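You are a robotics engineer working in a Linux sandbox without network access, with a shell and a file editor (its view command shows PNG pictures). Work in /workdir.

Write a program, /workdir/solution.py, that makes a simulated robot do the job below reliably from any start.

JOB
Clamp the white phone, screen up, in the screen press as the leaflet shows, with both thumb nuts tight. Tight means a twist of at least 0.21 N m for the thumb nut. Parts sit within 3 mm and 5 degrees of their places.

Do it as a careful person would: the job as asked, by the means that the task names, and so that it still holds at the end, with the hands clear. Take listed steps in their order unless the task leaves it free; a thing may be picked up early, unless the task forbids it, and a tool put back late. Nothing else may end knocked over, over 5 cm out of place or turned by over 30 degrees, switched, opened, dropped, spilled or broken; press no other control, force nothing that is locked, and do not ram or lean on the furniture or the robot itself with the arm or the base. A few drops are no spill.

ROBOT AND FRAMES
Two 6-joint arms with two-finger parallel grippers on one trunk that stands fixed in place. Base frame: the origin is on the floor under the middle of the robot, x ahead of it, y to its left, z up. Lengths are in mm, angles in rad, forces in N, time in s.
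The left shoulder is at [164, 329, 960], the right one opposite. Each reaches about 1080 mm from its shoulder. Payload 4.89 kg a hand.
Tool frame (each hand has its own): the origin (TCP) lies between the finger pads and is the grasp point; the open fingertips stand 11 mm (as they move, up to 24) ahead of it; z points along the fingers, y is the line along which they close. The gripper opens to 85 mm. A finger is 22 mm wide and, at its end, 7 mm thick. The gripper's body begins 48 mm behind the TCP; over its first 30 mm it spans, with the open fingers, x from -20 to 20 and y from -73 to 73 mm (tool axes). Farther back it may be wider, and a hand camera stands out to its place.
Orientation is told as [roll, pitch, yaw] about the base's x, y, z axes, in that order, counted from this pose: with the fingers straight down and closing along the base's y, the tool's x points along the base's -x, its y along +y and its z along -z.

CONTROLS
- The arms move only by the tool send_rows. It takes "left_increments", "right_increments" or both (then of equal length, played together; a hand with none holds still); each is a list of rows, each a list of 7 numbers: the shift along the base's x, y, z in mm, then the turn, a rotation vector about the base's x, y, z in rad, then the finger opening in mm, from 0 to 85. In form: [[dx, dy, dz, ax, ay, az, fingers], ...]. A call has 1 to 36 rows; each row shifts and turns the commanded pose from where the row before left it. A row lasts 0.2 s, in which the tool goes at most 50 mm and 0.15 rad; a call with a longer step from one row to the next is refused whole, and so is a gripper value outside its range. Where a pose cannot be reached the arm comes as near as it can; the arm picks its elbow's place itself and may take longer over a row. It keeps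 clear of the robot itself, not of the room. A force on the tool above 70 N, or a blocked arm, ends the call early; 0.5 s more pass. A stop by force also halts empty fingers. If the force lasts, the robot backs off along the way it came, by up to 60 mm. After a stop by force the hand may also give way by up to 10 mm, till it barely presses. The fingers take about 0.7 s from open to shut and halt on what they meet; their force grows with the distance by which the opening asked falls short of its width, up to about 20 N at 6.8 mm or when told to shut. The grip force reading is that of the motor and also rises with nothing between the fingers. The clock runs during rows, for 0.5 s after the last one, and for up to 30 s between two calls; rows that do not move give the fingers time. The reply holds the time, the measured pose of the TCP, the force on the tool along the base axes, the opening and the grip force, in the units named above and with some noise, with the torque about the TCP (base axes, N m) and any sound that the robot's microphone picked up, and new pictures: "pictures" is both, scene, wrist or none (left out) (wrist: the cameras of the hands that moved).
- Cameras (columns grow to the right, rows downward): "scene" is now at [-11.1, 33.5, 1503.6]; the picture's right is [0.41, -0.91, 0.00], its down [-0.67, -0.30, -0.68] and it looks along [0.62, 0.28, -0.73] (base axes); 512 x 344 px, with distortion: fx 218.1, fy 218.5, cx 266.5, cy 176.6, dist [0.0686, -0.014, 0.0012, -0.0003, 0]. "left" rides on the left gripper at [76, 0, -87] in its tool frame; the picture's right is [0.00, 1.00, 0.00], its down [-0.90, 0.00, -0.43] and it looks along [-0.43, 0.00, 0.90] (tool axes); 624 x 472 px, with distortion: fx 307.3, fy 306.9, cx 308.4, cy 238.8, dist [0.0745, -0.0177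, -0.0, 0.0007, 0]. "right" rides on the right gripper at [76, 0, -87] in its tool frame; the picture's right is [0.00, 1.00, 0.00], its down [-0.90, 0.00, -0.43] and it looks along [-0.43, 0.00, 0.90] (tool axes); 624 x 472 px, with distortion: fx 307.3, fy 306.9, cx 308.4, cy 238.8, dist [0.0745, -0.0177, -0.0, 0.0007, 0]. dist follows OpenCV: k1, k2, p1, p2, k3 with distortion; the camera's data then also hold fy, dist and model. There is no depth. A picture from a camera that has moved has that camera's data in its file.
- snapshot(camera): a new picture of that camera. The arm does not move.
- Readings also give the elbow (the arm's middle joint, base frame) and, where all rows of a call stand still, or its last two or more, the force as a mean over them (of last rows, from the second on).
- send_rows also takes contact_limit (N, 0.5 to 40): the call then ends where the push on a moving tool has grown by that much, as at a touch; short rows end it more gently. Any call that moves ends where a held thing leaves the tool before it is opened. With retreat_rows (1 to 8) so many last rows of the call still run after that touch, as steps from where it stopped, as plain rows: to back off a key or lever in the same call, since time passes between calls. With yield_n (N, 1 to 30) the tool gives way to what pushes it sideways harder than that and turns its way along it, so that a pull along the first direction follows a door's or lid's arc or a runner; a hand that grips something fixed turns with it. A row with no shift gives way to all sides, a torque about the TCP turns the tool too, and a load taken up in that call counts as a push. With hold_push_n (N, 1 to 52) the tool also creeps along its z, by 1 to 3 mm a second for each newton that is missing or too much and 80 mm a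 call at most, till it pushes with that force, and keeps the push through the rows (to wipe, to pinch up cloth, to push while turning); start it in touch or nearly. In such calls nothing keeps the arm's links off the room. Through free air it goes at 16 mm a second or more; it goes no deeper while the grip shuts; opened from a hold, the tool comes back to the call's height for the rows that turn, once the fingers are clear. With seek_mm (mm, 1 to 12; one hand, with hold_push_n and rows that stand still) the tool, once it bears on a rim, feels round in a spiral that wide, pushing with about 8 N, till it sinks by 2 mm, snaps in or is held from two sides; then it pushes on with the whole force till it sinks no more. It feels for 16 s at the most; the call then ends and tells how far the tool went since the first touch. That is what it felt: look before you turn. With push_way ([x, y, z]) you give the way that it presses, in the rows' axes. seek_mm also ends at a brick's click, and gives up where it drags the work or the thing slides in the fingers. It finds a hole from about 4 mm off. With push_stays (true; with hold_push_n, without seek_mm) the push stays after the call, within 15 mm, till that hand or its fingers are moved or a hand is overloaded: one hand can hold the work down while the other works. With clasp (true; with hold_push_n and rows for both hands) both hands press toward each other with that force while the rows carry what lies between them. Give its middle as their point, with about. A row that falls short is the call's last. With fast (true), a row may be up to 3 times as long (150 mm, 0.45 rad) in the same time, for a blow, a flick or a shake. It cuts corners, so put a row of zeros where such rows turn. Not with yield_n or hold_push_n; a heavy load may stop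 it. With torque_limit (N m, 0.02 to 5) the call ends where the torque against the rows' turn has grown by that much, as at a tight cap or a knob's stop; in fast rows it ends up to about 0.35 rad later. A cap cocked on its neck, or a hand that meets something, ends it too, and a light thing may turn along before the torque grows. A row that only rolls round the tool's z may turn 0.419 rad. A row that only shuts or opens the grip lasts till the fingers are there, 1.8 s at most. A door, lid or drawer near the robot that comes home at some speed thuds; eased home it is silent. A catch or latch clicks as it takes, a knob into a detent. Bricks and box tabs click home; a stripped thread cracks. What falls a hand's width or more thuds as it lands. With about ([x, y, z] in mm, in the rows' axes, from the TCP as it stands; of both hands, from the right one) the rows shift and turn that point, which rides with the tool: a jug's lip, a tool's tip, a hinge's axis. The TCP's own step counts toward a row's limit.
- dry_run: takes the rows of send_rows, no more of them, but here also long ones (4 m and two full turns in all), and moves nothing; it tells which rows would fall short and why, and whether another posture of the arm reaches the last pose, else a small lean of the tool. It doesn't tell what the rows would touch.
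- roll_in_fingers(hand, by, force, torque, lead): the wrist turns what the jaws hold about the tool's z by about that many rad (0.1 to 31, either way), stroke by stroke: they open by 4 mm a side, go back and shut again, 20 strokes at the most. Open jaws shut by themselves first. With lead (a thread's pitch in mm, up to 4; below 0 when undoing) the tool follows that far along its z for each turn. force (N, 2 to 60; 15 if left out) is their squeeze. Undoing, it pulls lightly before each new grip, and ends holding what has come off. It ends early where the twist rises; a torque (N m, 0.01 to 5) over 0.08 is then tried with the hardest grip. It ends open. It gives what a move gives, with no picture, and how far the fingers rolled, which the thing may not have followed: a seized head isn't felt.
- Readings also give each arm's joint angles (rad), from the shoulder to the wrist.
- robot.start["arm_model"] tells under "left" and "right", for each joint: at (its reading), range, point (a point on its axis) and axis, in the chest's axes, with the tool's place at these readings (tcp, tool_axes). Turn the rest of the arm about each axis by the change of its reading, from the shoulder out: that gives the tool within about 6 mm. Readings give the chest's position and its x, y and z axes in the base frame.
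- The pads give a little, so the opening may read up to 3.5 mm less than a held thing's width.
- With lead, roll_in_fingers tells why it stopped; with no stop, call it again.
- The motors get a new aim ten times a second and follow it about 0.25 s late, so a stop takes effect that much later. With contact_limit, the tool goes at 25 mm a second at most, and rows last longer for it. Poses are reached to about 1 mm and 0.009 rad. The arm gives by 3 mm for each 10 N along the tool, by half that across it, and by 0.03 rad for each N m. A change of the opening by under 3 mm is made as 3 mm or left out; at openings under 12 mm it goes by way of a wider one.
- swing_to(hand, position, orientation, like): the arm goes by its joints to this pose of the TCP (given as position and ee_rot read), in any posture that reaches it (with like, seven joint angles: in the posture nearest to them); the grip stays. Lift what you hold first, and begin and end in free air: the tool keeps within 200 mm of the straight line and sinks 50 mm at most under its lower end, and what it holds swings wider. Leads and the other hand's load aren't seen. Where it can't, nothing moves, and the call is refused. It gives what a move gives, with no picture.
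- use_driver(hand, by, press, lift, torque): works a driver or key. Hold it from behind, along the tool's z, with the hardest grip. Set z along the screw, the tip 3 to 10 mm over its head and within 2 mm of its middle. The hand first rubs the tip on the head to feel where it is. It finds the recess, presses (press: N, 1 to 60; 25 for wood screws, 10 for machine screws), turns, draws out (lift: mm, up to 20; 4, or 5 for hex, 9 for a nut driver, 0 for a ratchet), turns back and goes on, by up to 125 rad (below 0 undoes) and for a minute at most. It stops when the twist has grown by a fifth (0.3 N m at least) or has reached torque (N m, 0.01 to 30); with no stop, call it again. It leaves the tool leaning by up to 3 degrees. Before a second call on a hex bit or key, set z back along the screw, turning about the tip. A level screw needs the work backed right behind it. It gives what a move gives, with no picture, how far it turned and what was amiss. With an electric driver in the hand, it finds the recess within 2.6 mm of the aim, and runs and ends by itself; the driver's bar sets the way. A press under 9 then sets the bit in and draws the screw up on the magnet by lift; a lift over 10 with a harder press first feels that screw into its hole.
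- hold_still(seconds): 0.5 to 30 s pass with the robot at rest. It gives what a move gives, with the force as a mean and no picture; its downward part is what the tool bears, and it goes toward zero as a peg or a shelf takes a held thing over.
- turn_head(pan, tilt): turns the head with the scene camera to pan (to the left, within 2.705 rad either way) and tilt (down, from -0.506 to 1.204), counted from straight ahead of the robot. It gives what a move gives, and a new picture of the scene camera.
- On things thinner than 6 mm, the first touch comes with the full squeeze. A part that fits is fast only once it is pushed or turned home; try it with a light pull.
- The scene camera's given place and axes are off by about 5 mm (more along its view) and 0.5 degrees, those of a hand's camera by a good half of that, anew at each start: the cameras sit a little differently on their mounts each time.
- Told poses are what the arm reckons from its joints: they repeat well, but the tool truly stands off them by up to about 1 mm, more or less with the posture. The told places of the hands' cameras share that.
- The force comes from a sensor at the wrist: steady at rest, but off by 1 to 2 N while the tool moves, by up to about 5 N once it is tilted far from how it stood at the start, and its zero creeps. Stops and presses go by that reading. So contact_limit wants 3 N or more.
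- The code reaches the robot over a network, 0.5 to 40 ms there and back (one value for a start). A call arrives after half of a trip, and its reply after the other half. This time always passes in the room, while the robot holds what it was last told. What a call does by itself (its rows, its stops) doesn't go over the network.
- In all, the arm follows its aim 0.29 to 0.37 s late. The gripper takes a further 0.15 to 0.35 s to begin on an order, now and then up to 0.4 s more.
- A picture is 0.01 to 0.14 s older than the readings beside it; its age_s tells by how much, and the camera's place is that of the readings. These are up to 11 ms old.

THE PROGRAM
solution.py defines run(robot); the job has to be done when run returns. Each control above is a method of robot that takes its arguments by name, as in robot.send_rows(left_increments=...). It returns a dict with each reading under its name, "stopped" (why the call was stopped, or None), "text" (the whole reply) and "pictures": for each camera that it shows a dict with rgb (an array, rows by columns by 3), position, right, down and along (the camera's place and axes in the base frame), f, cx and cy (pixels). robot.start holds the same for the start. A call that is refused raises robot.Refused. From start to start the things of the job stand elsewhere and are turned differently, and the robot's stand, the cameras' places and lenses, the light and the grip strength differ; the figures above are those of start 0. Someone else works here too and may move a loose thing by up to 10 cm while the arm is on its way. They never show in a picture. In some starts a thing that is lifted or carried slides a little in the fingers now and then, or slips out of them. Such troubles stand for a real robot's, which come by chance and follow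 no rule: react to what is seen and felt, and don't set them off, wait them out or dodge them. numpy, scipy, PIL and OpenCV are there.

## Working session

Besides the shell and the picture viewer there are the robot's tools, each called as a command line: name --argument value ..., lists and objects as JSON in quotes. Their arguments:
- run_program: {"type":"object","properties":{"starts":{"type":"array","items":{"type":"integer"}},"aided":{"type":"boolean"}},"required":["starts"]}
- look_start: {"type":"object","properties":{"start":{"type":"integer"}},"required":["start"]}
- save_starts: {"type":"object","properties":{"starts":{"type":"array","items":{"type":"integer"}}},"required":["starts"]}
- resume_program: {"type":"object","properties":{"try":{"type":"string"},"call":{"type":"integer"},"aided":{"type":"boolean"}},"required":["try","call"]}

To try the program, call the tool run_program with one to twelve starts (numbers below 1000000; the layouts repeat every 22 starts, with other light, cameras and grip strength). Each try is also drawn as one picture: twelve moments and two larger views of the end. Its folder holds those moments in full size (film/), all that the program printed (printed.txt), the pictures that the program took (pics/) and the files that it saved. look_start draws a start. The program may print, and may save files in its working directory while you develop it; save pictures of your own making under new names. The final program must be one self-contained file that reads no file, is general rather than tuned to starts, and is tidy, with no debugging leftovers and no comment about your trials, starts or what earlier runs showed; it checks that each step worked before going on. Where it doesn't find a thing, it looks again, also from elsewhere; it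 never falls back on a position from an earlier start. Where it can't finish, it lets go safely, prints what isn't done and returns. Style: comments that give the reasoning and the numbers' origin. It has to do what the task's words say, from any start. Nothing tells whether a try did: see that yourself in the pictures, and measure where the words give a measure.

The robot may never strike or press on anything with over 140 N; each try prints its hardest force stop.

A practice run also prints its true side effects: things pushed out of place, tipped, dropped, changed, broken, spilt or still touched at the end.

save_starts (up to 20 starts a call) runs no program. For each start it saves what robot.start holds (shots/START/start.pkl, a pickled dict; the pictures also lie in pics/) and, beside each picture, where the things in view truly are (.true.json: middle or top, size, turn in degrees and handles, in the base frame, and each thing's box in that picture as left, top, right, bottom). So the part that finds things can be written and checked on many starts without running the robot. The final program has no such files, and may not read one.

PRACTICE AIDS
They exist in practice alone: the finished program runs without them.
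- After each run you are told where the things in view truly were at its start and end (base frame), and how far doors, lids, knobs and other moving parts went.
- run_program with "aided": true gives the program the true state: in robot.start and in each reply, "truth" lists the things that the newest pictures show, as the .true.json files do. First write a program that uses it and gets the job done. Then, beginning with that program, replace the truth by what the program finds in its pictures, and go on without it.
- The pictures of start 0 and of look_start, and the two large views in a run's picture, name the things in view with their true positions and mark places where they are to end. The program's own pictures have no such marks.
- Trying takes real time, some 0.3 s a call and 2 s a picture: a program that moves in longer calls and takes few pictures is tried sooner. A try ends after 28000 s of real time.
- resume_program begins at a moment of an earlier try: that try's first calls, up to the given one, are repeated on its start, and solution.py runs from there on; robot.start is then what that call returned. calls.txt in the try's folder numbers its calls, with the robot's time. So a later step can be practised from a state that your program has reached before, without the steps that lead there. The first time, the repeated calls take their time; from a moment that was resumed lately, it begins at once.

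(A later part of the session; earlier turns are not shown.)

View /workdir/view/a.png

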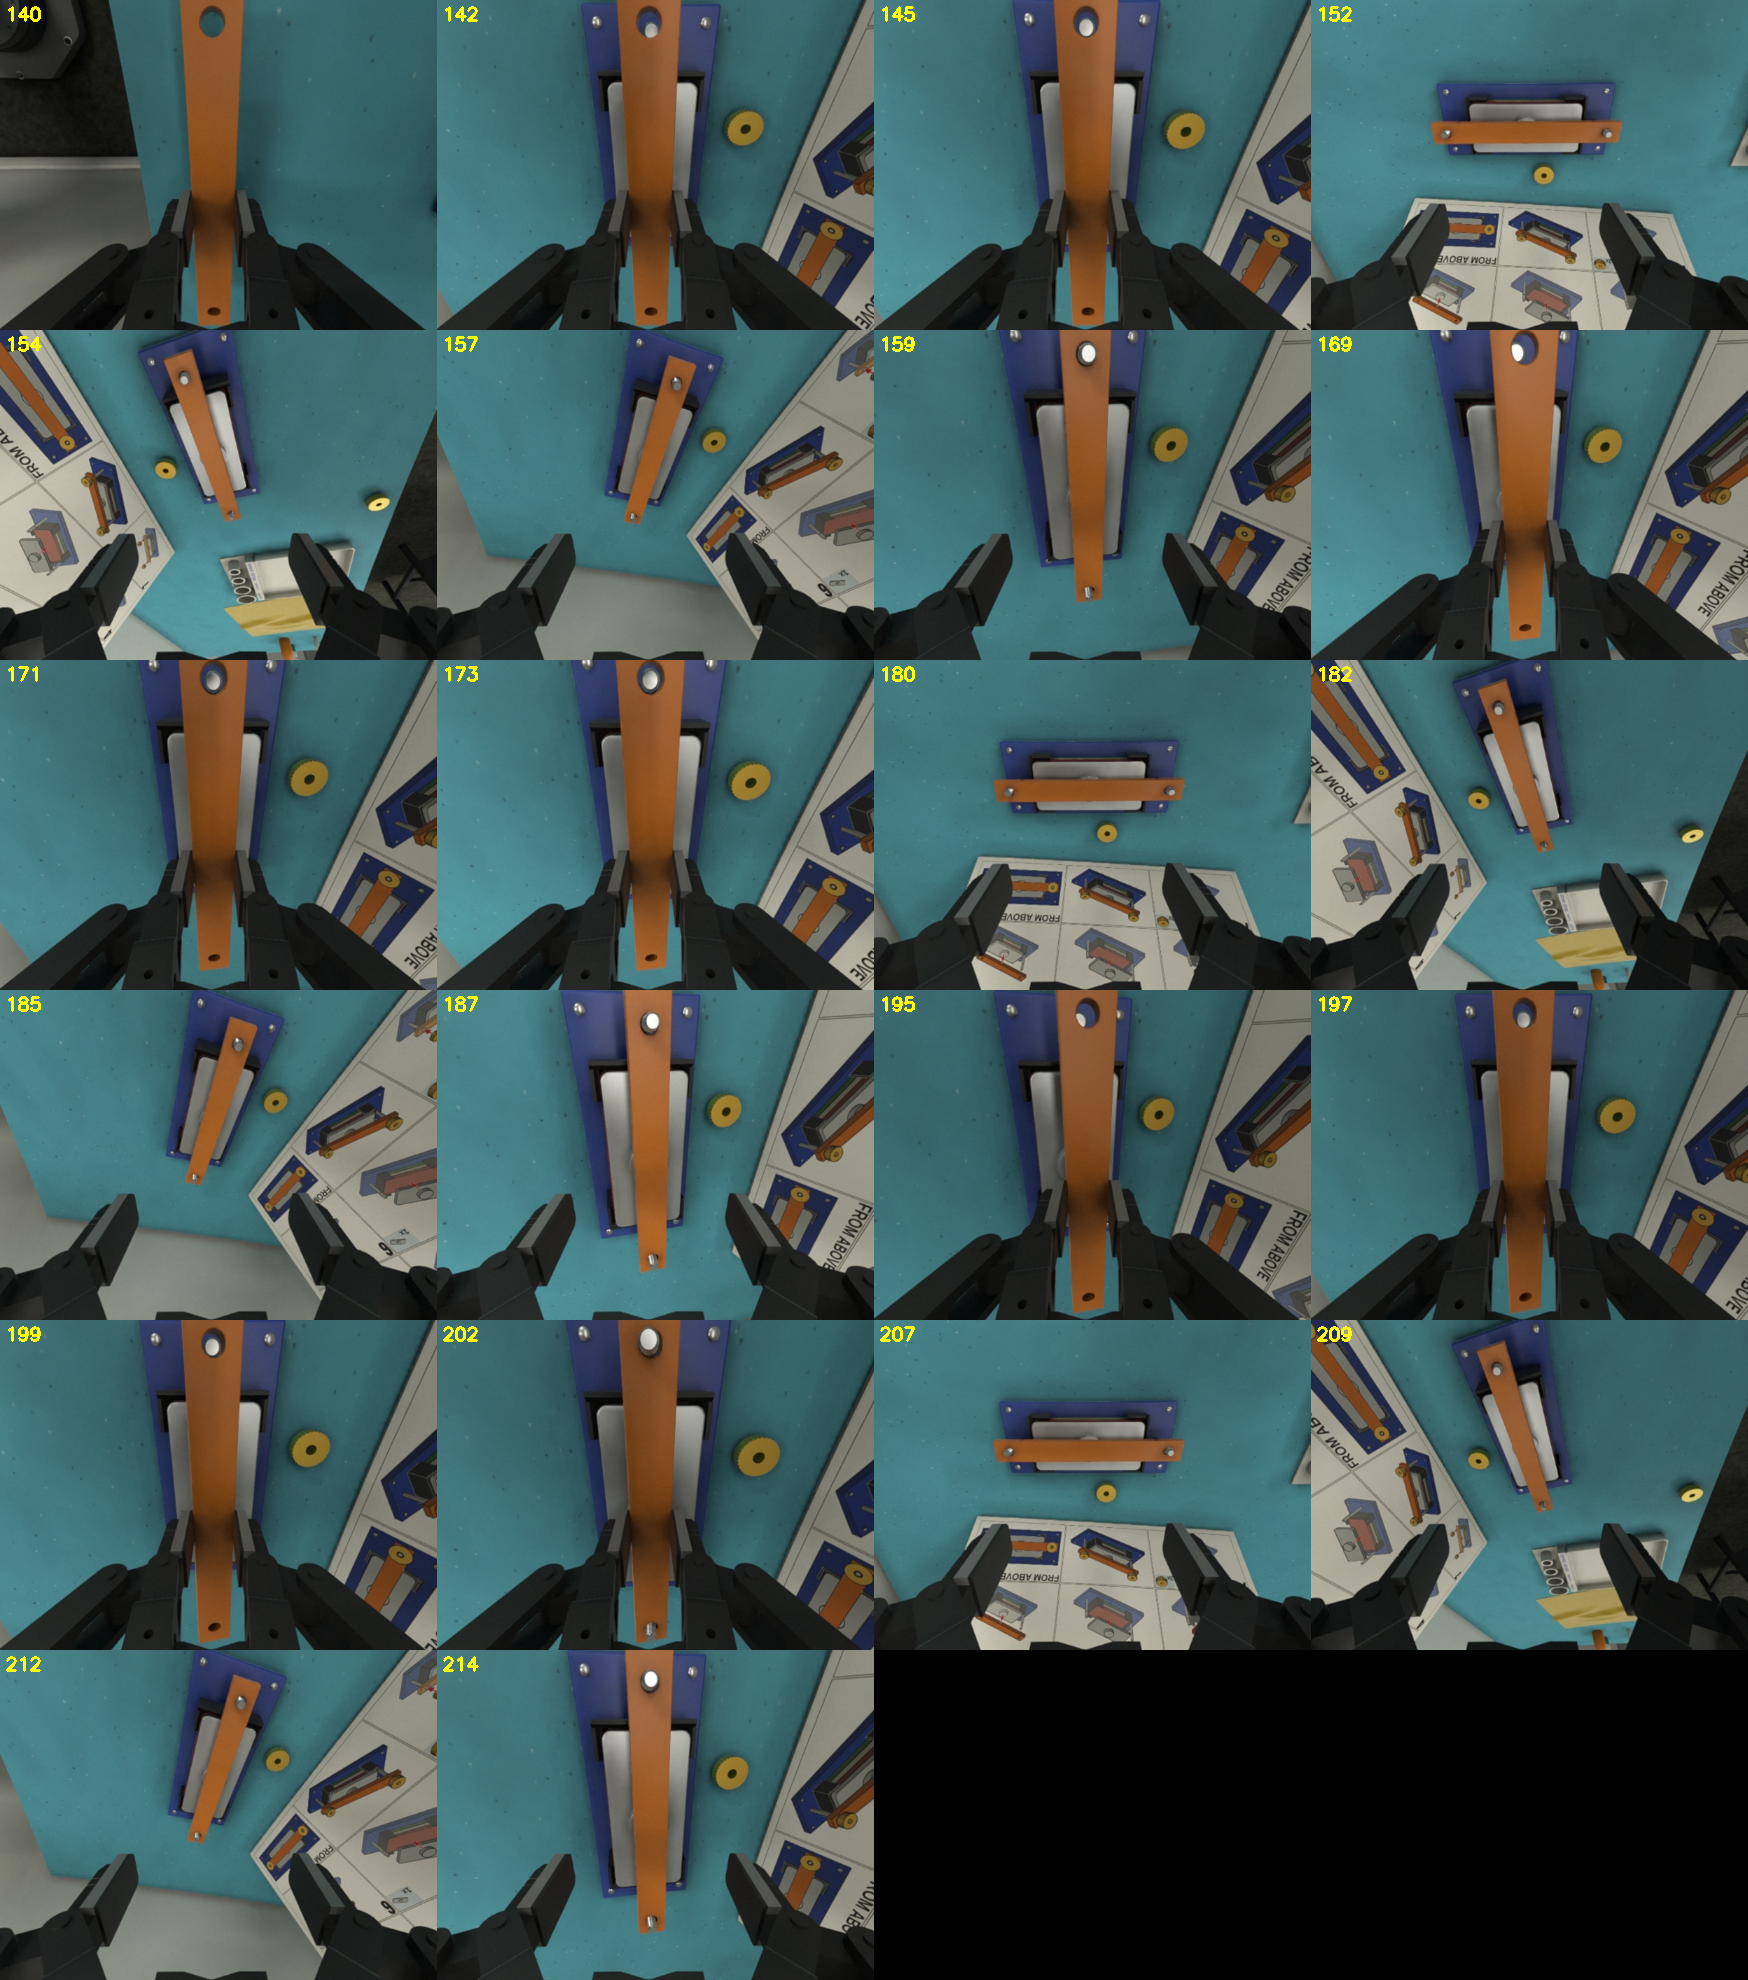

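```bash
cd /workdir && cat src/2_vision.py
```

```text
# ------------------------------------------------------------------------------ vision

# Hue ranges in degrees, wide enough for the cameras' colour casts.
HUES = {"red": (-15, 17), "orange": (19, 37), "yellow": (37, 66), "green": (82, 140),
        "table": (165, 204), "blue": (210, 268),
        "brass": (35, 140), "copper": (17, 90)}  # nut and bar with the sides that mirror the bench
# For a part's face: what the whole part looks like from any side, and what else looks so.
NEUTRALS = ("black", "grey", "neutral")
ANY_SIDE = {"green": ("green", ("yellow",)), "red": ("red", ()),
            "neutral": ("neutral", NEUTRALS), "grey": ("neutral", NEUTRALS),
            "orange": ("copper", ("yellow",)), "yellow": ("brass", ("yellow", "green"))}


class View:
    """One picture with its camera. told is the camera's pose as the robot gives it."""

    def __init__(self, picture):
        self.rgb = picture["rgb"].astype(np.float32)
        self.lens = np.array([[picture["f"], 0, picture["cx"]],
                              [0, picture.get("fy", picture["f"]), picture["cy"]], [0, 0, 1]])
        self.dist = np.array(picture.get("dist", np.zeros(5)), float)
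        axes = np.array([picture["right"], picture["down"], picture["along"]]).T
        self.told = pose(picture["position"], Rotation.from_matrix(axes).as_rotvec())
        self.T = self.told
        self.hand = []  # (shape, pose) of the gripper, where it is in the picture
        self.maps = {}

    def pixels(self, points):
        """Pixels of points in the camera's frame; the clips keep far ones from folding back."""
        x, y = np.clip(points[:, :2] / np.maximum(points[:, 2:], 1e-3), -3, 3).T
        k1, k2, p1, p2, k3 = self.dist
        r2 = np.minimum(x * x + y * y, 3.5)
        swell = 1 + r2 * (k1 + r2 * (k2 + r2 * k3))
        u = x * swell + 2 * p1 * x * y + p2 * (r2 + 2 * x * x)
        v = y * swell + 2 * p2 * x * y + p1 * (r2 + 2 * y * y)
        return np.stack([u, v], 1) * self.lens.diagonal()[:2] + self.lens[:2, 2]

    def project(self, T, points):
        return self.pixels(apply(inv(self.T) @ T, points))

    def rays(self, uv):
        flat = cv2.undistortPoints(np.asarray(uv, float).reshape(-1, 1, 2), self.lens, self.dist)
        return np.c_[flat.reshape(-1, 2), np.ones(len(flat))] @ self.T[:3, :3].T

    def on_plane(self, uv, frame, z):
        """Where pixels lie on the plane at height z of a frame, in that frame."""
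        eye, rays = apply(inv(frame), self.T[:3, 3]), self.rays(uv) @ frame[:3, :3]
        return (eye + rays * (z - eye[2]) / np.minimum(rays[:, 2:], -0.05))[:, :2]

    def grid(self, frame, xs, ys, z):
        """Pixels of a level grid in a frame, with rows along ys and columns along xs."""
        x, y = np.meshgrid(xs, ys)
        uv = self.project(frame, np.c_[x.ravel(), y.ravel(), np.full(x.size, z)])
        return uv.reshape(*x.shape, 2)

    def inside(self, uv, margin=0):
        size = np.array(self.rgb.shape[1::-1])
        return ((uv >= margin) & (uv <= size - 1 - margin)).all(-1)

    def likeness(self, stuff):
        """How much each pixel looks like that stuff, from 0 to 1."""
        if stuff not in self.maps:
            smooth = cv2.GaussianBlur(self.rgb, (0, 0), 0.7)
            hue, saturation, value = cv2.split(cv2.cvtColor(smooth, cv2.COLOR_RGB2HSV))
            chroma = saturation * value
            if stuff in HUES:
                low, high = HUES[stuff]
                beyond = np.abs((hue - (low + high) / 2 + 180) % 360 - 180) - (high - low) / 2
                like = ramp(beyond, 3, -3) * ramp(saturation, 0.18, 0.32) * ramp(chroma, 10, 24)
            elif stuff == "black":
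                like = ramp(value, 110, 70) * ramp(chroma, 36, 20)
            elif stuff == "grey":
                like = ramp(value, 55, 85) * ramp(saturation, 0.32, 0.2)
            else:  # neutral: the phone's screen is black, or white where it mirrors a lamp
                like = np.maximum(self.likeness("black"), ramp(saturation, 0.32, 0.2))
            self.maps[stuff] = like.astype(np.float32)
        return self.maps[stuff]

    def uncovered(self, things, grow=3):
        """1 at the pixels that show neither the gripper nor one of these things, else 0."""
        mask = np.ones(self.rgb.shape[:2], np.uint8)
        for shape, T in things + self.hand:
            for solid in shape.solids:
                rim = outline(self, solid, T, step=12)
                if rim:
                    cv2.fillPoly(mask, [np.round(rim[1]).astype(np.int32)], 0)
        return cv2.erode(mask, np.ones((2 * grow + 1,) * 2, np.uint8)).astype(np.float32)


def sample(image, uv, border=cv2.BORDER_CONSTANT):
    uv = uv.astype(np.float32)
    return cv2.remap(image, uv[..., 0], uv[..., 1], cv2.INTER_LINEAR, borderMode=border)


def outline(view, solid, T, step=4):
    """A solid's silhouette, every few pixels: own points, pixels, outward normals, depths."""
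    to_camera = inv(view.T) @ T
    seen = apply(to_camera, solid.corners)
    ahead = seen[:, 2] > 5
    if ahead.sum() < 3:
        return None
    corners, seen = solid.corners[ahead], seen[ahead]
    flat = seen[:, :2] / seen[:, 2:] * view.lens[0, 0]
    a = cv2.convexHull(flat.astype(np.float32), returnPoints=False).ravel()
    b = np.roll(a, -1)
    length = norm(flat[b] - flat[a], axis=1) + 1e-9
    ends = np.cumsum(length)
    count = int(np.clip(ends[-1] / step, 32, 500))
    along = (np.arange(count) + 0.5) * ends[-1] / count
    side = np.searchsorted(ends, along)
    a, b, share = a[side], b[side], 1 - (ends[side] - along) / length[side]
    share = share * seen[a, 2] / (share * seen[a, 2] + (1 - share) * seen[b, 2])  # perspective
    run = corners[b] - corners[a]
    points = corners[a] + run * share[:, None]
    here = apply(to_camera, points)
    uv = view.pixels(here)
    du, dv = (view.pixels(apply(to_camera, points + 1e-3 * run)) - uv).T
    return points, uv, np.stack([dv, -du], 1) / (np.hypot(du, dv)[:, None] + 1e-12), here[:, 2]


def first_hit(view, uv, things):
    """Depth and stuff of the nearest known solid at each pixel."""
    rays, depth, stuff = view.rays(uv), np.full(len(uv), np.inf), np.full(len(uv), "", "U8")
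    for shape, T in things:
        eye, own_rays = apply(inv(T), view.T[:3, 3]), rays @ T[:3, :3]
        passing = norm(np.cross(own_rays, eye), axis=1) / norm(own_rays, axis=1)
        near = np.flatnonzero(passing < norm(shape.corners, axis=1).max())
        for solid in shape.solids:
            run = solid.entry(eye, own_rays[near])
            nearer = run < depth[near]
            depth[near[nearer]], stuff[near[nearer]] = run[nearer], solid.stuff
    return depth, stuff


class Edges:
    """The picture's edges within reach pixels of where a shape's outline should be.

    A long reach goes by likeness alone, which is hard to mislead; a short one goes by the
    colours on both sides of the outline, which is good to a tenth of a pixel.
    """

    def __init__(self, view, shape, T, things, reach):
        self.view, self.count, self.share = view, 0, 0.0
        rims = [(outline(view, s, T, 2 if s.stuff == "hole" else 4), s.stuff)
                for s in shape.solids if s.traced and (reach < 4 or s.stuff != "screen")]
        rims = [(*rim, np.full(len(rim[0]), stuff, "U8")) for rim, stuff in rims if rim]
        if not rims:
            return
        points, uv, normal, depth, stuff = (np.concatenate(column) for column in zip(*rims))
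        # Keep what is in sight, with the same stuff within and a different one beyond.
        keep, everything = view.inside(uv, 5), things + view.hand + [(shape, T)]
        behind, hit = first_hit(view, uv - 2 * normal, everything)
        keep &= ((hit == stuff) | (hit == "screen") & (stuff == "neutral")) & (behind > depth - 15)
        glare = sample(view.rgb, (uv - 3 * normal)[None])[0, :, 0] > 100
        keep &= ~(glare & (stuff == "screen"))
        for gap in (1, 4):
            behind, hit = first_hit(view, uv + gap * normal, everything)
            keep &= (hit != stuff) & (behind > depth - 10) & (hit != "steel") & (hit != "hand")
        self.count, self.share = keep.sum(), keep[stuff != "screen"].mean()
        if not self.count:
            return
        self.points, uv, self.normal, stuff = points[keep], uv[keep], normal[keep], stuff[keep]
        steps = np.arange(-reach - 4, reach + 4.1, 0.5)
        lines = uv[:, None] + steps[:, None] * self.normal[:, None]
        slope = (self.by_likeness(lines, stuff, shape.stuff) if reach > 4 and shape is not PHONE
                 else self.by_colour(lines, stuff, steps))
        favour = (np.abs(steps) <= reach) * np.exp(-0.5 * (steps / reach) ** 2)
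        peaks = slope * (slope == maximum_filter1d(slope, 3)) * favour
        best = np.argmax(peaks, axis=1).clip(1, len(steps) - 2)
        before, peak, after = (slope[np.arange(self.count), best + k] for k in (-1, 0, 1))
        self.weight = ramp(peak, 0.3, 1) * (peaks.max(1) > 0)
        offset = steps[best] + 0.25 * (after - before) / np.maximum(2 * peak - before - after, 1e-9)
        self.found = uv + np.where(self.weight > 0, offset, 0)[:, None] * self.normal

    def by_likeness(self, lines, stuff, around_holes):
        profile = np.zeros(lines.shape[:2])
        for kind in set(stuff):
            like = -self.view.likeness(around_holes) if kind == "hole" else self.view.likeness(kind)
            profile[stuff == kind] = sample(like, lines[stuff == kind], cv2.BORDER_REPLICATE)
        return -gaussian_filter1d(profile, 4, order=1, mode="nearest") / 0.06  # 1: a clear step

    def by_colour(self, lines, stuff, steps):
        colours = sample(self.view.rgb, lines, cv2.BORDER_REPLICATE)
        inner = colours[:, np.abs(steps + 2.75) < 1].mean(1)
        change = colours[:, np.abs(steps - 2.75) < 1].mean(1) - inner
        # Shade on a coloured thing scales its colour, so that kind of change counts little.
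        own = inner / (norm(inner, axis=1, keepdims=True) + 1e-6)
        shade = own * (change * own).sum(1, keepdims=True)
        change -= 0.9 * np.isin(stuff, ("red", "green", "blue"))[:, None] * shade
        change /= norm(change, axis=1, keepdims=True) + 1e-6
        # The phone's rim is too thin to take its colour; it has more red than all around it.
        change[stuff == "screen"], change[stuff == "neutral"] = (1, 0, 0), (-1, 0, 0)
        profile = (colours * change[:, None]).sum(2)
        return gaussian_filter1d(profile, 1.8, order=1, mode="nearest") / 3  # 1: 20 grey levels

    def misfit(self, T):
        return ((self.view.project(T, self.points) - self.found) * self.normal).sum(1)


def solve(misfit, weight, start, spread, reach):
    """Robust least squares; each unknown is expected within its spread of zero.

    Points along one edge err together, so each counts as if good to 1.5 pixels only.
    """
    x, scale = start / spread, max(0.4, reach / 4)
    for _ in range(5):
        error = misfit(x * spread)
        rates = np.array([misfit((x + 1e-3 * unit) * spread) - error
                          for unit in np.eye(len(x))]) / 1e-3
        pull = rates * weight / (1 + (error / scale) ** 2) / 1.5 ** 2
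        x = x - np.linalg.solve(pull @ rates.T + np.eye(len(x)), pull @ error + x)
    return x * spread


# How far a pose may be from its guess: along and about the thing's own x, y and z.
LYING = np.array([20, 20, 0.4, 0.003, 0.003, 0.3])
ANYHOW = np.array([20, 20, 10, 0.2, 0.2, 0.3])
FIXED = np.array([0.4, 0.4, 0.3, 0.0015, 0.0015, 0.0015])
HELD = np.array([10, 1, 3, 0.015, 0.15, 0.02])
NOT_SLID = np.array([2, 1, 0.4, 0.015, 0.01, 0.02])
ON_STUD = np.array([0.3, 0.3, 5, 0.005, 0.005, 0.005])
FAR, NEAR, FINE = (14, 10, 6, 3, 2), (6, 3, 2), (3, 2)  # the reach of each round, in pixels


class Fit:
    """A shape's pose, fitted to its edges in some views.

    share is how much of the outline was in sight, match how much of that was met.
    """

    def __init__(self, views, shape, guess, things, spread, reaches=NEAR):
        self.T, self.share, self.match = guess, 0.0, 0.0
        spread = spread * (1, 1, 1, 1, 1, 1e-6 if shape.round else 1)
        x = np.zeros(6)
        for reach in reaches:
            edges = [e for e in (Edges(v, shape, self.T, things, reach) for v in views) if e.count]
            if not edges:
                return

            def misfit(x):
                T = guess @ pose(x[:3], x[3:])
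                return np.concatenate([e.misfit(T) for e in edges])

            weight = np.concatenate([e.weight for e in edges])
            x = solve(misfit, weight, x, spread, reach)
            self.T = guess @ pose(x[:3], x[3:])
        self.share = max(e.share for e in edges)
        self.match = np.mean((weight > 0.2) * ramp(np.abs(misfit(x)), 1.4, 0.6))

    @property
    def good(self):
        return self.share > 0.3 and self.match > 0.6


def matches(evidence, seen, xs, ys, template, reach, angles):
    """Slide and turn a template over a map: the peaks as (score, x, y, angle), best first.

    A perfect match scores 1, and still does with a quarter of it hidden.
    """
    cell = xs[1] - xs[0]
    span = cell * np.arange(-np.ceil(reach / cell), np.ceil(reach / cell) + 1)
    x, y = np.meshgrid(span, span)
    best, turned = np.zeros_like(evidence), np.zeros_like(evidence)
    for angle in angles:
        cos, sin = np.cos(angle), np.sin(angle)
        within, around = template(x * cos + y * sin, y * cos - x * sin)
        kernel = (within / within.sum() - around / around.sum()).astype(np.float32) / 2
        total, share = (cv2.filter2D(image, -1, k, borderType=cv2.BORDER_CONSTANT)
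                        for image, k in ((evidence, kernel), (seen, np.abs(kernel))))
        score = total / np.maximum(share, 0.75)
        turned[score > best], best = angle, np.maximum(best, score)
    rows, columns = np.nonzero((best == cv2.dilate(best, np.ones((13, 13)))) & (best > 0.3))
    return sorted(zip(best[rows, columns], xs[columns], ys[rows], turned[rows, columns]))[::-1]


def spot(view, shape, frame, things, heights=(0,), least=0.6):
    """Rough poses at which a shape may lie level at these heights of a frame, best first."""
    free, like = view.uncovered(things), view.likeness(shape.stuff)
    pixels = 3 * np.argwhere((cv2.erode(like, np.ones((3, 3))) * free)[::3, ::3] > 0.5)[:, ::-1]
    half_length, half_width, top = shape.face
    eye = apply(inv(frame), view.T[:3, 3])

    def template(x, y):
        beyond = (np.hypot(x, y) - half_length if shape.round
                  else np.maximum(np.abs(x) - half_length, np.abs(y) - half_width))
        return (beyond < 0) & (beyond > -10), (beyond > 2) & (beyond < 10)

    found = []
    for height in heights if len(pixels) else ():
        plan = view.on_plane(pixels, frame, height + top)
        plan = plan[norm(plan - eye[:2], axis=1) < 1.8 * (eye[2] - height)]  # not too flat a view
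        if len(plan):
            xs, ys = (np.arange(low - 30, high + 30, 2.5)
                      for low, high in zip(plan.min(0), plan.max(0)))
            uv = view.grid(frame, xs, ys, height + top)
            peaks = matches(sample((2 * like - 1) * free, uv), sample(free, uv), xs, ys, template,
                            np.hypot(half_length, half_width) + 12,
                            [0] if shape.round else np.arange(0, np.pi, 4 / half_length))
            found += [(score, frame @ pose((x, y, height), angle * UP))
                      for score, x, y, angle in peaks if score > least]
    return [T for _, T in sorted(found, key=lambda entry: -entry[0])]


def darkness(view, T, things):
    """The darkest fifth of the phone's or plate's face at T against the bench; NaN if hidden.

    Both are of one size. The plate gives 0.65 or more, the screen 0.3 or less unless it glares.
    """
    uv = view.grid(T, np.linspace(-58, 58, 20), np.linspace(-23, 23, 9), 9)
    free, bench = sample(view.uncovered(things), uv) > 0.99, view.likeness("table") > 0.5
    if free.mean() < 0.4 or not bench.any():
        return np.nan
    value = view.rgb.max(2)
    return np.percentile(sample(value, uv)[free], 20) / np.median(value[bench])


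class Silhouettes:
    """Finds a tumbled part, whose face may be hidden, by its silhouette in several views.

    Each view comes with a map that is above 0 where it may show the part, below where not.
    """

    def __init__(self, views, maps, shape):
        self.views, self.maps, self.shape = views, maps, shape
        self.hull = shape.corners[ConvexHull(shape.corners).vertices]

    def sums(self, T):
        """The maps' sum over the part's silhouettes, and their area."""
        total, area = 0.0, 1.0
        for view, values in zip(self.views, self.maps):
            uv = view.project(T, self.hull)
            low = np.clip(uv.min(0), 0, None).astype(int)
            high = np.clip(uv.max(0) + 2, 0, None).astype(int)
            patch = values[low[1]:high[1], low[0]:high[0]]
            if patch.size:
                mask = np.zeros(patch.shape, np.uint8)
                rim = cv2.convexHull(np.round(16 * (uv - low)).astype(np.int32))
                count = cv2.countNonZero(cv2.fillConvexPoly(mask, rim, 1, shift=4))
                total, area = total + count * cv2.mean(patch, mask)[0], area + count
        return total, area

    def filled(self, T):
        return np.divide(*self.sums(T))

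    def best(self, frame, near, rolls):
        """The best pose near a point of a frame, rolled about its x within those bounds."""
        shape, reach = self.shape, 15 + self.shape.length / 4
        slope = 0 if shape.round else np.arcsin(STUD_TOP / shape.length)

        def placed(x):
            turn = Rotation.from_euler("xyz", x[3:]).as_rotvec()
            return frame @ pose(x[:3], turn) @ pose(-shape.middle)

        bounds = [*np.add.outer(near, (-reach, reach)), (2, STUD_TOP + 15),
                  rolls, (-slope, slope), (-np.pi, np.pi)]
        found = differential_evolution(lambda x: -self.sums(placed(x))[0], bounds, tol=0.002,
                                       popsize=20, maxiter=120, polish=False)
        return placed(found.x)
```

```bash
cd /workdir && cat src/4_bench.py; cat src/1_shapes.py | sed -n 1,260p
```

```text
# ------------------------------------------------------------------------------- bench

ALL_HEIGHTS = (0, 12, 25, 40, 55, 70)  # where a part can come to lie: bench, base, stack, studs


class Bench:
    """What is known of the workplace.

    frame is the press's pose: x along it to the right, y away from the robot, z = 0 on the
    bench top. The maps are laid out in that frame.
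    """

    XS, YS = np.arange(-640.0, 640, 2), np.arange(-400.0, 440, 2)
    STRANGER_HEIGHT = 32  # taken for what is no part of the kit: the tray stands 28 mm high

    def __init__(self, frame):
        self.frame, self.leaflet = frame, None
        self.loose, self.seated = {}, {}  # poses by name; a part in neither has to be found
        self.cover = np.zeros((len(self.YS), len(self.XS)), np.int8)  # bare 1, covered -1
        self.once_bare = np.zeros_like(self.cover, np.uint8)
        self.left = self.right = self.front = 0.0

    def fixtures(self):
        return [(PRESS, self.frame)] + ([] if self.leaflet is None else [(LEAFLET, self.leaflet)])

    def things(self, without=None):
        parts = {**self.loose, **self.seated}
        return self.fixtures() + [(PARTS[name], T) for name, T in parts.items() if name != without]

    def local(self, T):
        return inv(self.frame) @ T

    def note(self, name, T):
        """Keep where a part was found; None says that it was not."""
        self.loose.pop(name, None)
        if T is not None:
            self.loose[name] = T

    def find_leaflet(self, views):
        """Find the leaflet by its lower edge: white margin behind, bench before and beside."""
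        def template(x, y):
            return ((np.abs(x) < 210) & (np.abs(y - 8) < 6),
                    (np.abs(x) < 245) & (np.abs(y) < 14) & ((y < -2) | (np.abs(x) > 216)))

        ys, total, seen = np.arange(0.0, 330, 2), 0, 0
        for view in views:
            uv, free = view.grid(self.frame, self.XS, ys, 0), view.uncovered([(PRESS, self.frame)])
            total = total + sample((view.likeness("grey") - view.likeness("table")) * free, uv)
            seen = seen + sample(free, uv)
        peaks = matches(total / np.maximum(seen, 1), np.minimum(seen, 1), self.XS, ys, template,
                        250, np.arange(-30, 31, 1.5) * DEGREE)
        for _, x, y, angle in peaks:
            if abs(x) < 300 and y > PRESS.width / 2:  # it stands behind the press
                self.leaflet = self.frame @ pose((x, y, 0), angle * UP)
                return

    def sketch(self, view):
        """First map of the bench top, from the scene camera."""
        colours = sample(view.rgb, view.grid(self.frame, self.XS, self.YS, 0))
        hue, saturation, value = cv2.split(cv2.cvtColor(cv2.blur(colours, (3, 3)),
                                                        cv2.COLOR_RGB2HSV))
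        low, high = HUES["table"]
        bare = (hue > low) & (hue < high) & (saturation > 0.25) & (value > 60)
        by_press = np.hypot(*np.meshgrid(self.XS, self.YS)) < 180
        bare &= np.abs(hue - np.median(hue[bare & by_press])) < 8  # the arms' caps are bluer
        self.cover[bare] = self.once_bare[bare] = 1
        self.find_edges()

    def find_edges(self):
        """The bench's front and ends. Its top is the largest bare patch; others are arms' caps."""
        bare = cv2.morphologyEx((self.cover > 0).astype(np.uint8), cv2.MORPH_OPEN, np.ones((5, 5)))
        _, patches, sizes, _ = cv2.connectedComponentsWithStats(bare)
        top = patches == 1 + sizes[1:, cv2.CC_STAT_AREA].argmax()
        columns = [self.YS[column] for column in top.T[np.abs(self.XS) < 280] if column.any()]
        self.front = np.percentile([column[0] for column in columns], 30)
        self.left, self.right = (side * self.extent(top, side) for side in (-1, 1))

    def extent(self, top, side):
        """How far the top reaches to the left (-1) or right (1); very far if off the map.

        Only the hand camera marks cells as covered. Where it has not seen the end, the scene
        camera's figure has to do, less the 10 mm by which that may be too large.
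        """
        top, cover, xs = top[:, ::side], self.cover[:, ::side], side * self.XS[::side]
        if top[:, -1].sum() > 12:
            return 2000
        rows = np.flatnonzero(top.any(1) & ~top[:, -1] & (self.YS < 110))
        last = len(xs) - 1 - top[rows, ::-1].argmax(1)
        rough = np.percentile(xs[last], 90)
        seen = (cover[rows, last + 1] < 0) & (np.abs(xs[last] - rough) < 20)
        return np.median(xs[last][seen]) if seen.sum() > 20 else rough - 10

    def search(self, view, name, heights=(0,)):
        """The pose of a part that lies about level anywhere in a view, or None."""
        shape, others, best = PARTS[name], self.things(name), (0, None)
        beneath = [PRESS, *map(STACK.get, self.seated)] if any(heights) else []
        hiding = [thing for thing in others if thing[0] not in beneath]
        guesses = [T for T in spot(view, shape, self.frame, hiding, heights)
                   if self.may_hold(name, moved(T, 7 * UP))]
        if shape is PHONE:
            guesses = [T for T in guesses[:30] if darkness(view, T, hiding) < 0.4]
        elif shape is PLATE:
            guesses = [T for T in guesses[:30] if darkness(view, T, hiding) > 0.5]
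        for guess in guesses[:1 + 2 * len(heights)]:
            tries = [(0, ANYHOW)] if any(heights) else []
            if abs(self.local(guess)[2, 3]) < 1:
                tries.append((0.08, LYING))  # lying flat on the bench is the likelier pose
            for bonus, spread in tries:
                fit = Fit([view], shape, guess, others, spread, FAR)
                if (fit.good and fit.share > 0.55 and fit.match + bonus > best[0]
                        and self.may_hold(name, fit.T)):
                    best = (fit.match + bonus, fit.T)
        return best[1]

    def may_hold(self, name, T):
        """Whether a part can lie there: on the bench, not sunk into the stack, nor in the air."""
        shape, here = PARTS[name], self.local(T)
        x, y, z = apply(here, shape.middle)
        stack_top = SEAT_HEIGHT[list(STACK)[min(len(self.seated), 3)]]
        xs, ys, zs = apply(here, shape.underside()).T
        sunk = (np.abs(xs) < 60) & (np.abs(ys) < 24) & (zs < stack_top - 5)
        over_press = (np.abs(xs) < PRESS.length / 2) & (np.abs(ys) < PRESS.width / 2)
        return (self.left < x < self.right and y > self.front - 25 and -5 < z < 99
                and not sunk.any() and (over_press | (zs < self.STRANGER_HEIGHT)).any())

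    def traces(self, view, name):
        """1 where a pixel looks like the part and nothing known does, -1 where it cannot be it."""
        stuff, alike = ANY_SIDE[PARTS[name].stuff]
        known = [thing for thing in [(GUIDES_AND_STUDS, self.frame), *self.things(name)]
                 if thing[0].stuff in alike]
        if self.leaflet is not None:  # its lowest 25 mm show no nut
            known.append((LEAFLET, self.leaflet @ pose((0, 12, 22) if name in NUTS else 0)))
        free = view.uncovered(known, 2)
        # A part that fell is on the press or near it where the bench was once bare; this leaves
        # out other things of its colour, such as the tray and the cloth.
        ground = cv2.erode(cv2.dilate(self.once_bare, np.ones((21, 21))), np.ones((29, 29)))
        ground[:, np.abs(self.XS) > 450] = 0
        pixels = np.argwhere(free >= 0)[:, ::-1]
        for height in (0, self.STRANGER_HEIGHT):
            cells = (view.on_plane(pixels, self.frame, height) - (self.XS[0], self.YS[0])) / 2
            free *= sample(ground, cells.reshape(*free.shape, 2))
        like = view.likeness(stuff)
        behind = np.maximum(view.likeness("table"), view.likeness("blue"))  # these hide nothing
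        return like * free - (1 - like) * np.maximum(behind, 0.3) * view.uncovered([])

    def glimpse(self, views, name):
        """A level pose at the largest trace of a part in these views, or None."""
        best = (6 * PARTS[name].length, None)  # square mm: less than it shows even edge on
        for view in views:
            traces = cv2.morphologyEx((self.traces(view, name) > 0.5).astype(np.uint8),
                                      cv2.MORPH_OPEN, np.ones((5, 5)))
            _, _, sizes, middles = cv2.connectedComponentsWithStats(traces)
            for pixels, uv in zip(sizes[1:, cv2.CC_STAT_AREA], middles[1:]):
                T = self.frame @ pose((*view.on_plane(uv, self.frame, 25)[0], 20))
                area = pixels * (apply(inv(view.T), T[:3, 3])[2] / view.lens[0, 0]) ** 2
                if area > best[0]:
                    best = (area, T)
        return best[1]

    def triangulate(self, views, name, guess):
        """The pose of a part that may lie anyhow near a guess, from several sides; or None."""
        shape, others = PARTS[name], self.things(name)
        silhouettes = Silhouettes(views, [self.traces(view, name) for view in views], shape)
        rolls = [(0, 1.7), (1.5, np.pi)] if shape is NUT else [(-1.6, 1.6)] * 2
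        tumbled = [silhouettes.best(self.frame, self.local(guess)[:2, 3], roll) for roll in rolls]
        level = [self.search(view, name, ALL_HEIGHTS) for view in views]
        fits = [Fit(views, NUT_FROM_BELOW if shape is NUT and T[2, 2] < 0 else shape, T, others,
                    ANYHOW / 3) for T in (guess, *tumbled, *level) if T is not None]
        T = max(tumbled, key=silhouettes.sums)
        fits = [fit for fit in fits if fit.good and self.may_hold(name, fit.T) and (
            fit.match > 0.75 or silhouettes.sums(fit.T)[0] > 0.85 * silhouettes.sums(T)[0])]
        if fits:
            return max(fits, key=lambda fit: fit.match + 0.2 * fit.share).T
        return T if silhouettes.filled(T) > 0.5 and self.may_hold(name, T) else None

    def observe(self, view, but=None):
        """Bring the loose parts and the map up to date from a picture of the hand camera."""
        for name, T in list(self.loose.items()):
            if name != but and norm(T[:3, 3] - view.T[:3, 3]) < 420:
                shape, others = PARTS[name], self.things(name)
                fit = Fit([view], shape, T, others, LYING, NEAR)
                if (fit.share > 0.4 and fit.match < 0.45
                        or shape is PLATE and darkness(view, T, others) < 0.3):
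                    del self.loose[name]
                elif fit.share > 0.55 and fit.good:
                    self.loose[name] = fit.T
        found = {}
        for name in PARTS:
            if name != but and name not in self.loose and name not in self.seated:
                T = self.search(view, name)
                if T is not None:
                    self.loose[name] = found[name] = T
        uv = view.grid(self.frame, self.XS, self.YS, 0)
        x, y, z = self.local(view.T)[:3, 3]
        steep = np.hypot(*np.meshgrid(self.XS - x, self.YS - y)) < 1.3 * z
        in_view, beside_parts, seen = (
            steep & (sample(view.uncovered(things, grow=5), uv) > 0.99)
            for things in ([], [(PARTS[name], T) for name, T in self.loose.items()], self.things()))
        self.cover[in_view & ~beside_parts & (self.cover < 0)] = 0  # a known part covered it
        self.cover[seen] = np.where(sample(view.likeness("table"), uv) > 0.3, 1, -1)[seen]
        self.once_bare[self.cover > 0] = 1
        for shape, T in self.fixtures() + [(PARTS[name], T) for name, T in found.items()]:
            cv2.fillConvexPoly(self.once_bare, self.plan(shape, T) // 2, 1)

    def plan(self, shape, T):
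        return cv2.convexHull(self.cells(apply(self.local(T), shape.corners)))

    def cells(self, points):
        """Column and row in the height map (1 mm cells) of points in the bench's frame."""
        cells = np.round(points[:, :2] - (self.XS[0], self.YS[0])).astype(np.int32)
        return np.clip(cells, 0, (2 * len(self.XS) - 1, 2 * len(self.YS) - 1))

    def heights(self, without=None, grow=2):
        """How high things stand on each square mm, each grown sideways by grow mm."""
        covered = (self.cover < 0) & (self.YS[:, None] > self.front + 12)
        covered = cv2.resize(covered.astype(np.uint8), None, fx=2, fy=2,
                             interpolation=cv2.INTER_NEAREST)
        for shape, T in self.things():
            cv2.fillConvexPoly(covered, self.plan(shape, T), 0)
            cv2.polylines(covered, [self.plan(shape, T)], True, 0, 9)
        covered = cv2.morphologyEx(covered, cv2.MORPH_OPEN, np.ones((9, 9)))  # specks, shadows
        ground = covered.astype(np.float32) * self.STRANGER_HEIGHT
        for shape, T in self.things(without):
            own = inv(T) @ self.frame
            for solid in shape.solids:
                cells = self.cells(apply(self.local(T), solid.corners))
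                (c0, r0), (c1, r1) = cells.min(0), cells.max(0) + 1
                x, y = np.meshgrid(np.arange(c0, c1) + self.XS[0], np.arange(r0, r1) + self.YS[0])
                sky = apply(own, np.dstack([x, y, np.full(x.shape, 500)]))
                patch = ground[r0:r1, c0:c1]
                np.maximum(patch, 500 - solid.entry(sky, -own[:3, 2]), out=patch)
        for column, row in self.cells(np.array([(-STUD_X, 0), (STUD_X, 0)])):
            patch = ground[row - 6:row + 7, column - 6:column + 7]  # as wide as the hand's
            np.maximum(patch, STUD_TOP, out=patch)  # points lie apart, so that none misses it
        return cv2.dilate(ground, np.ones((2 * grow + 1,) * 2, np.uint8))

    def headroom(self, ground, T, points, gaps=0):
        """By how much points that ride with T could sink before one of them loses its gap."""
        here = apply(self.local(T), points)
        columns, rows = self.cells(here).T
        return (here[:, 2] - ground[rows, columns] - gaps).min()

    def sideroom(self, points):
        """How far points stay within the bench's ends, beyond which a wall may stand."""
        x = apply(inv(self.frame), points)[..., 0]
        return min(np.min(x) - self.left, self.right - np.max(x))

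"""Clamp the phone in the screen press.

The leaflet's order is: green pad, phone (screen up), red pad, pressure plate (boss up),
bridge bar over both studs, two thumb nuts. One arm does it all. Every thing is found by
its colour and then measured by fitting its known outline to the hand camera's pictures.

Each part goes through one loop: look where it is; if that is not its seat, bring it one step
nearer (push it clear, lay it down for a better grip, set it in, screw it down); look again.
So the same loop checks each step, and copes with a part that was moved or has slipped.

Lengths are in mm, angles in rad, and a pose is a 4 x 4 matrix.
"""
import functools
import itertools
from collections import namedtuple

import cv2
import numpy as np
from numpy.linalg import inv, norm
from scipy.ndimage import gaussian_filter1d, maximum_filter1d
from scipy.optimize import differential_evolution
from scipy.spatial import ConvexHull
from scipy.spatial.transform import Rotation

# ---------------------------------------------------------------------------- geometry

UP = np.array([0.0, 0.0, 1.0])
DEGREE = np.pi / 180
FINGERS_DOWN = np.diag([-1.0, 1.0, -1.0, 1.0])  # the tool at roll = pitch = yaw = 0


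def pose(at=(0, 0, 0), turn=(0, 0, 0)):
    T = np.eye(4)
    T[:3, :3] = cv2.Rodrigues(np.array(turn, float))[0]
    T[:3, 3] = at
    return T


def apply(T, points):
    return np.asarray(points, float) @ T[:3, :3].T + T[:3, 3]


def moved(T, shift=(0, 0, 0), turn=(0, 0, 0)):
    """T shifted, and turned about its own origin, both along the base's axes."""
    return pose(T[:3, 3] + shift, turn) @ pose(-T[:3, 3]) @ T


def turn_between(A, B):
    return Rotation.from_matrix(B[:3, :3] @ A[:3, :3].T).as_rotvec()


def tilt(T):
    return np.arccos(np.clip(T[2, 2], -1, 1))


def heading(T):
    return np.arctan2(T[1, 0], T[0, 0])


def ramp(x, low, high):
    """0 at low, 1 at high, straight between them."""
    return np.clip((x - low) / (high - low), 0, 1)


# ------------------------------------------------------------------------------ shapes

class Solid:
    """A convex body. Its stuff says what it looks like; a traced one is used to measure."""

    def __init__(self, stuff, corners, traced=True):
        self.stuff, self.traced = stuff, traced
        self.corners = np.array(corners, float)
        self.planes = np.unique(ConvexHull(self.corners).equations.round(6), axis=0)

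    def entry(self, eyes, rays):
        """How far each ray runs before it enters the body; infinite where it misses."""
        outside = eyes @ self.planes[:, :3].T + self.planes[:, 3]
        rate = rays @ self.planes[:, :3].T + 1e-12
        run = -outside / rate
        near = np.where(rate < 0, run, 0).max(-1)
        far = np.where(rate > 0, run, np.inf).min(-1)
        return np.where(near < far, near, np.inf)


def box(xs, ys, zs):
    return list(itertools.product(xs, ys, zs))


def prism(plan, low, high):
    return [(x, y, z) for x, y in plan for z in (low, high)]


def face(plan, z):
    return prism(plan, z - 0.04, z)


def circle(radius, x=0.0, count=32):
    angles = np.arange(count) * 2 * np.pi / count
    return [(x + radius * np.cos(a), radius * np.sin(a)) for a in angles]


def rounded(half_length, half_width, radius):
    return [(i * (half_length - radius + radius * np.cos(a)),
             j * (half_width - radius + radius * np.sin(a)))
            for i in (-1, 1) for j in (-1, 1) for a in np.linspace(0, np.pi / 2, 5)]


class Shape:
    """A rigid thing, with its origin in the middle of its underside and x along it.

    The first solid is the face that it is searched by. grip is the range of heights over
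    which its sides can be held.
    """

    def __init__(self, solids, grip=(0, 0)):
        self.solids, self.grip = solids, grip
        self.stuff = solids[0].stuff
        self.face = solids[0].corners.max(0)
        self.corners = np.concatenate([s.corners for s in solids])
        self.length, self.width, _ = np.ptp(self.corners, axis=0)
        self.height = self.corners[:, 2].max()
        self.round = self.length < 1.1 * self.width
        self.middle = np.mean(grip) * UP

    def underside(self, margin=0):
        """Points all over the underside, and over a margin around it."""
        half = np.array([self.length, self.width]) / 2 + margin
        points = np.array(box(*(np.linspace(-h, h, int(h / 3) + 2) for h in half), (0,)))
        return points[norm(points, axis=1) < 1.1 * half[0]] if self.round else points


# The sizes of the kit were triangulated from close pictures of the hand camera.
BASE_TOP, GUIDE_TOP, STUD_TOP = 12.0, 41.0, 74.0  # over the bench
STUD_X = 90.0  # each stud, from the middle of the press
THREAD_LEAD = 1.25  # M8
RIDGE = 45 * DEGREE  # from one ridge of a nut's knurl to the next, as the fingers feel them
ON_THREAD = STUD_TOP - 3.5  # a nut slips this far over its stud before the thread begins


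def press_shape():
    """Blue base, two black U-guides with chamfered lips (0.7 mm of play a side), studs."""
    solids = [Solid("blue", box((-111.7, 111.7), (-47.7, 47.7), (1.6, 11.2))
                    + box((-111.1, 111.1), (-47.1, 47.1), (1.0, 11.8)))]
    wall, lip = (BASE_TOP, GUIDE_TOP - 3), (GUIDE_TOP,)
    for i in (-1, 1):
        solids.append(Solid("black", box((66.7 * i, 71.6 * i), (-35.35, 35.35), wall)
                            + box((69.0 * i, 71.6 * i), (-35.35, 35.35), lip)))
        for j in (-1, 1):
            solids.append(Solid("black", box((46.1 * i, 66.7 * i), (30.45 * j, 35.35 * j), wall)
                                + box((46.1 * i, 66.7 * i), (32.8 * j, 35.35 * j), lip)))
        solids.append(Solid("steel", prism(circle(4.5, STUD_X * i, 12), BASE_TOP, STUD_TOP),
                            traced=False))
    return Shape(solids)


def pad_shape(colour, width=59.4):
    return Shape([Solid(colour, prism(rounded(65.9, width / 2, 6), 0.4, 8))], grip=(0, 8))


def faced_shape(stuff, plan, grip, *more):
    """A metal part: its sides mirror what is around it, so only the top face is traced."""
    low, top = grip
    return Shape([Solid(stuff, face(plan, top)),
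                  Solid("side", prism(plan, low, top - 0.05), traced=False), *more], grip)


def hand_shape(opening):
    """What the hand camera sees of the gripper: palm, fingers and their links."""
    end, half = fingertip(opening), opening / 2
    bodies = [box((-20, 20), (-40, 40), (-78, -52))]
    for j in (-1, 1):
        bodies.append(box((-11.5, 11.5), (j * (half - 0.3), j * (half + 8)), (end + 0.5,))
                      + box((-11.5, 11.5), (j * (half - 0.3), j * (half + 15)),
                            (end - 20, end - 40)))
        bodies.append(box((-15, 15), (j * (half + 4), j * (half + 31)), (end - 38, end - 60))
                      + box((-20, 20), (j * 6, j * 73), (-60, -78)))
    return Shape([Solid("hand", corners, traced=False) for corners in bodies])


def fingertip(opening):
    """How far the fingertips stand ahead of the TCP; from touching a table at each opening."""
    return float(np.interp(opening, (0, 24, 45, 60, 72, 85), (24.3, 24, 21.9, 19.2, 16.1, 11.1)))


PRESS = press_shape()
GUIDES_AND_STUDS = Shape(PRESS.solids[1:])
PHONE = Shape([Solid("neutral", face(rounded(66, 29.35, 6.8), 9.4)),  # the white rim
               Solid("screen", face(rounded(64.1, 27.8, 4.9), 9.5)),
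               Solid("side", prism(rounded(66, 29.7, 7), 0, 9.3), traced=False)], grip=(0, 9))
PLATE = faced_shape("grey", rounded(65.8, 29.6, 5.7), (0, 7.8),
                    Solid("steel", prism(circle(16, count=16), 7.8, 16), traced=False))
BAR = faced_shape("orange", rounded(105.85, 11.9, 0.1), (0, 9.9),
                  *[Solid("hole", face(circle(4.75, STUD_X * i), 9.95)) for i in (-1, 1)])
COLLAR = Solid("side", prism(circle(8, count=16), 0.1, 5), traced=False)
NUT = faced_shape("yellow", circle(14.57), (5, 14.95),  # a knurled disc on a narrow collar
                  Solid("hole", face(circle(4.29), 15)), COLLAR)
NUT_FROM_BELOW = Shape([Solid("yellow", face(circle(14.57), 5)), NUT.solids[1],
                        Solid("hole", face(circle(4.29), 0.05)), COLLAR])
# An A3 sheet that leans back by 30 degrees; the origin is the middle of its lower edge.
LEAFLET = Shape([Solid("paper", box((-213, 213), (-3, 195), (0,))
                       + box((-213, 213), (-3,), (8,))
                       + box((-213, 213), (146, 156), (268,)), traced=False)])

# Leaflet steps 2 to 6: each part lies on the one before. The nuts of step 7 lie on the bar.
STACK = {"green pad": pad_shape("green"), "phone": PHONE, "red pad": pad_shape("red"),
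         "pressure plate": PLATE, "bridge bar": BAR}
NUTS = ("first thumb nut", "second thumb nut")
PARTS = {**STACK, **{name: NUT for name in NUTS}}
SEAT_HEIGHT = dict(zip(PARTS, (BASE_TOP, 20.0, 29.3, 37.3, 53.3, 63.3, 63.3)))
```

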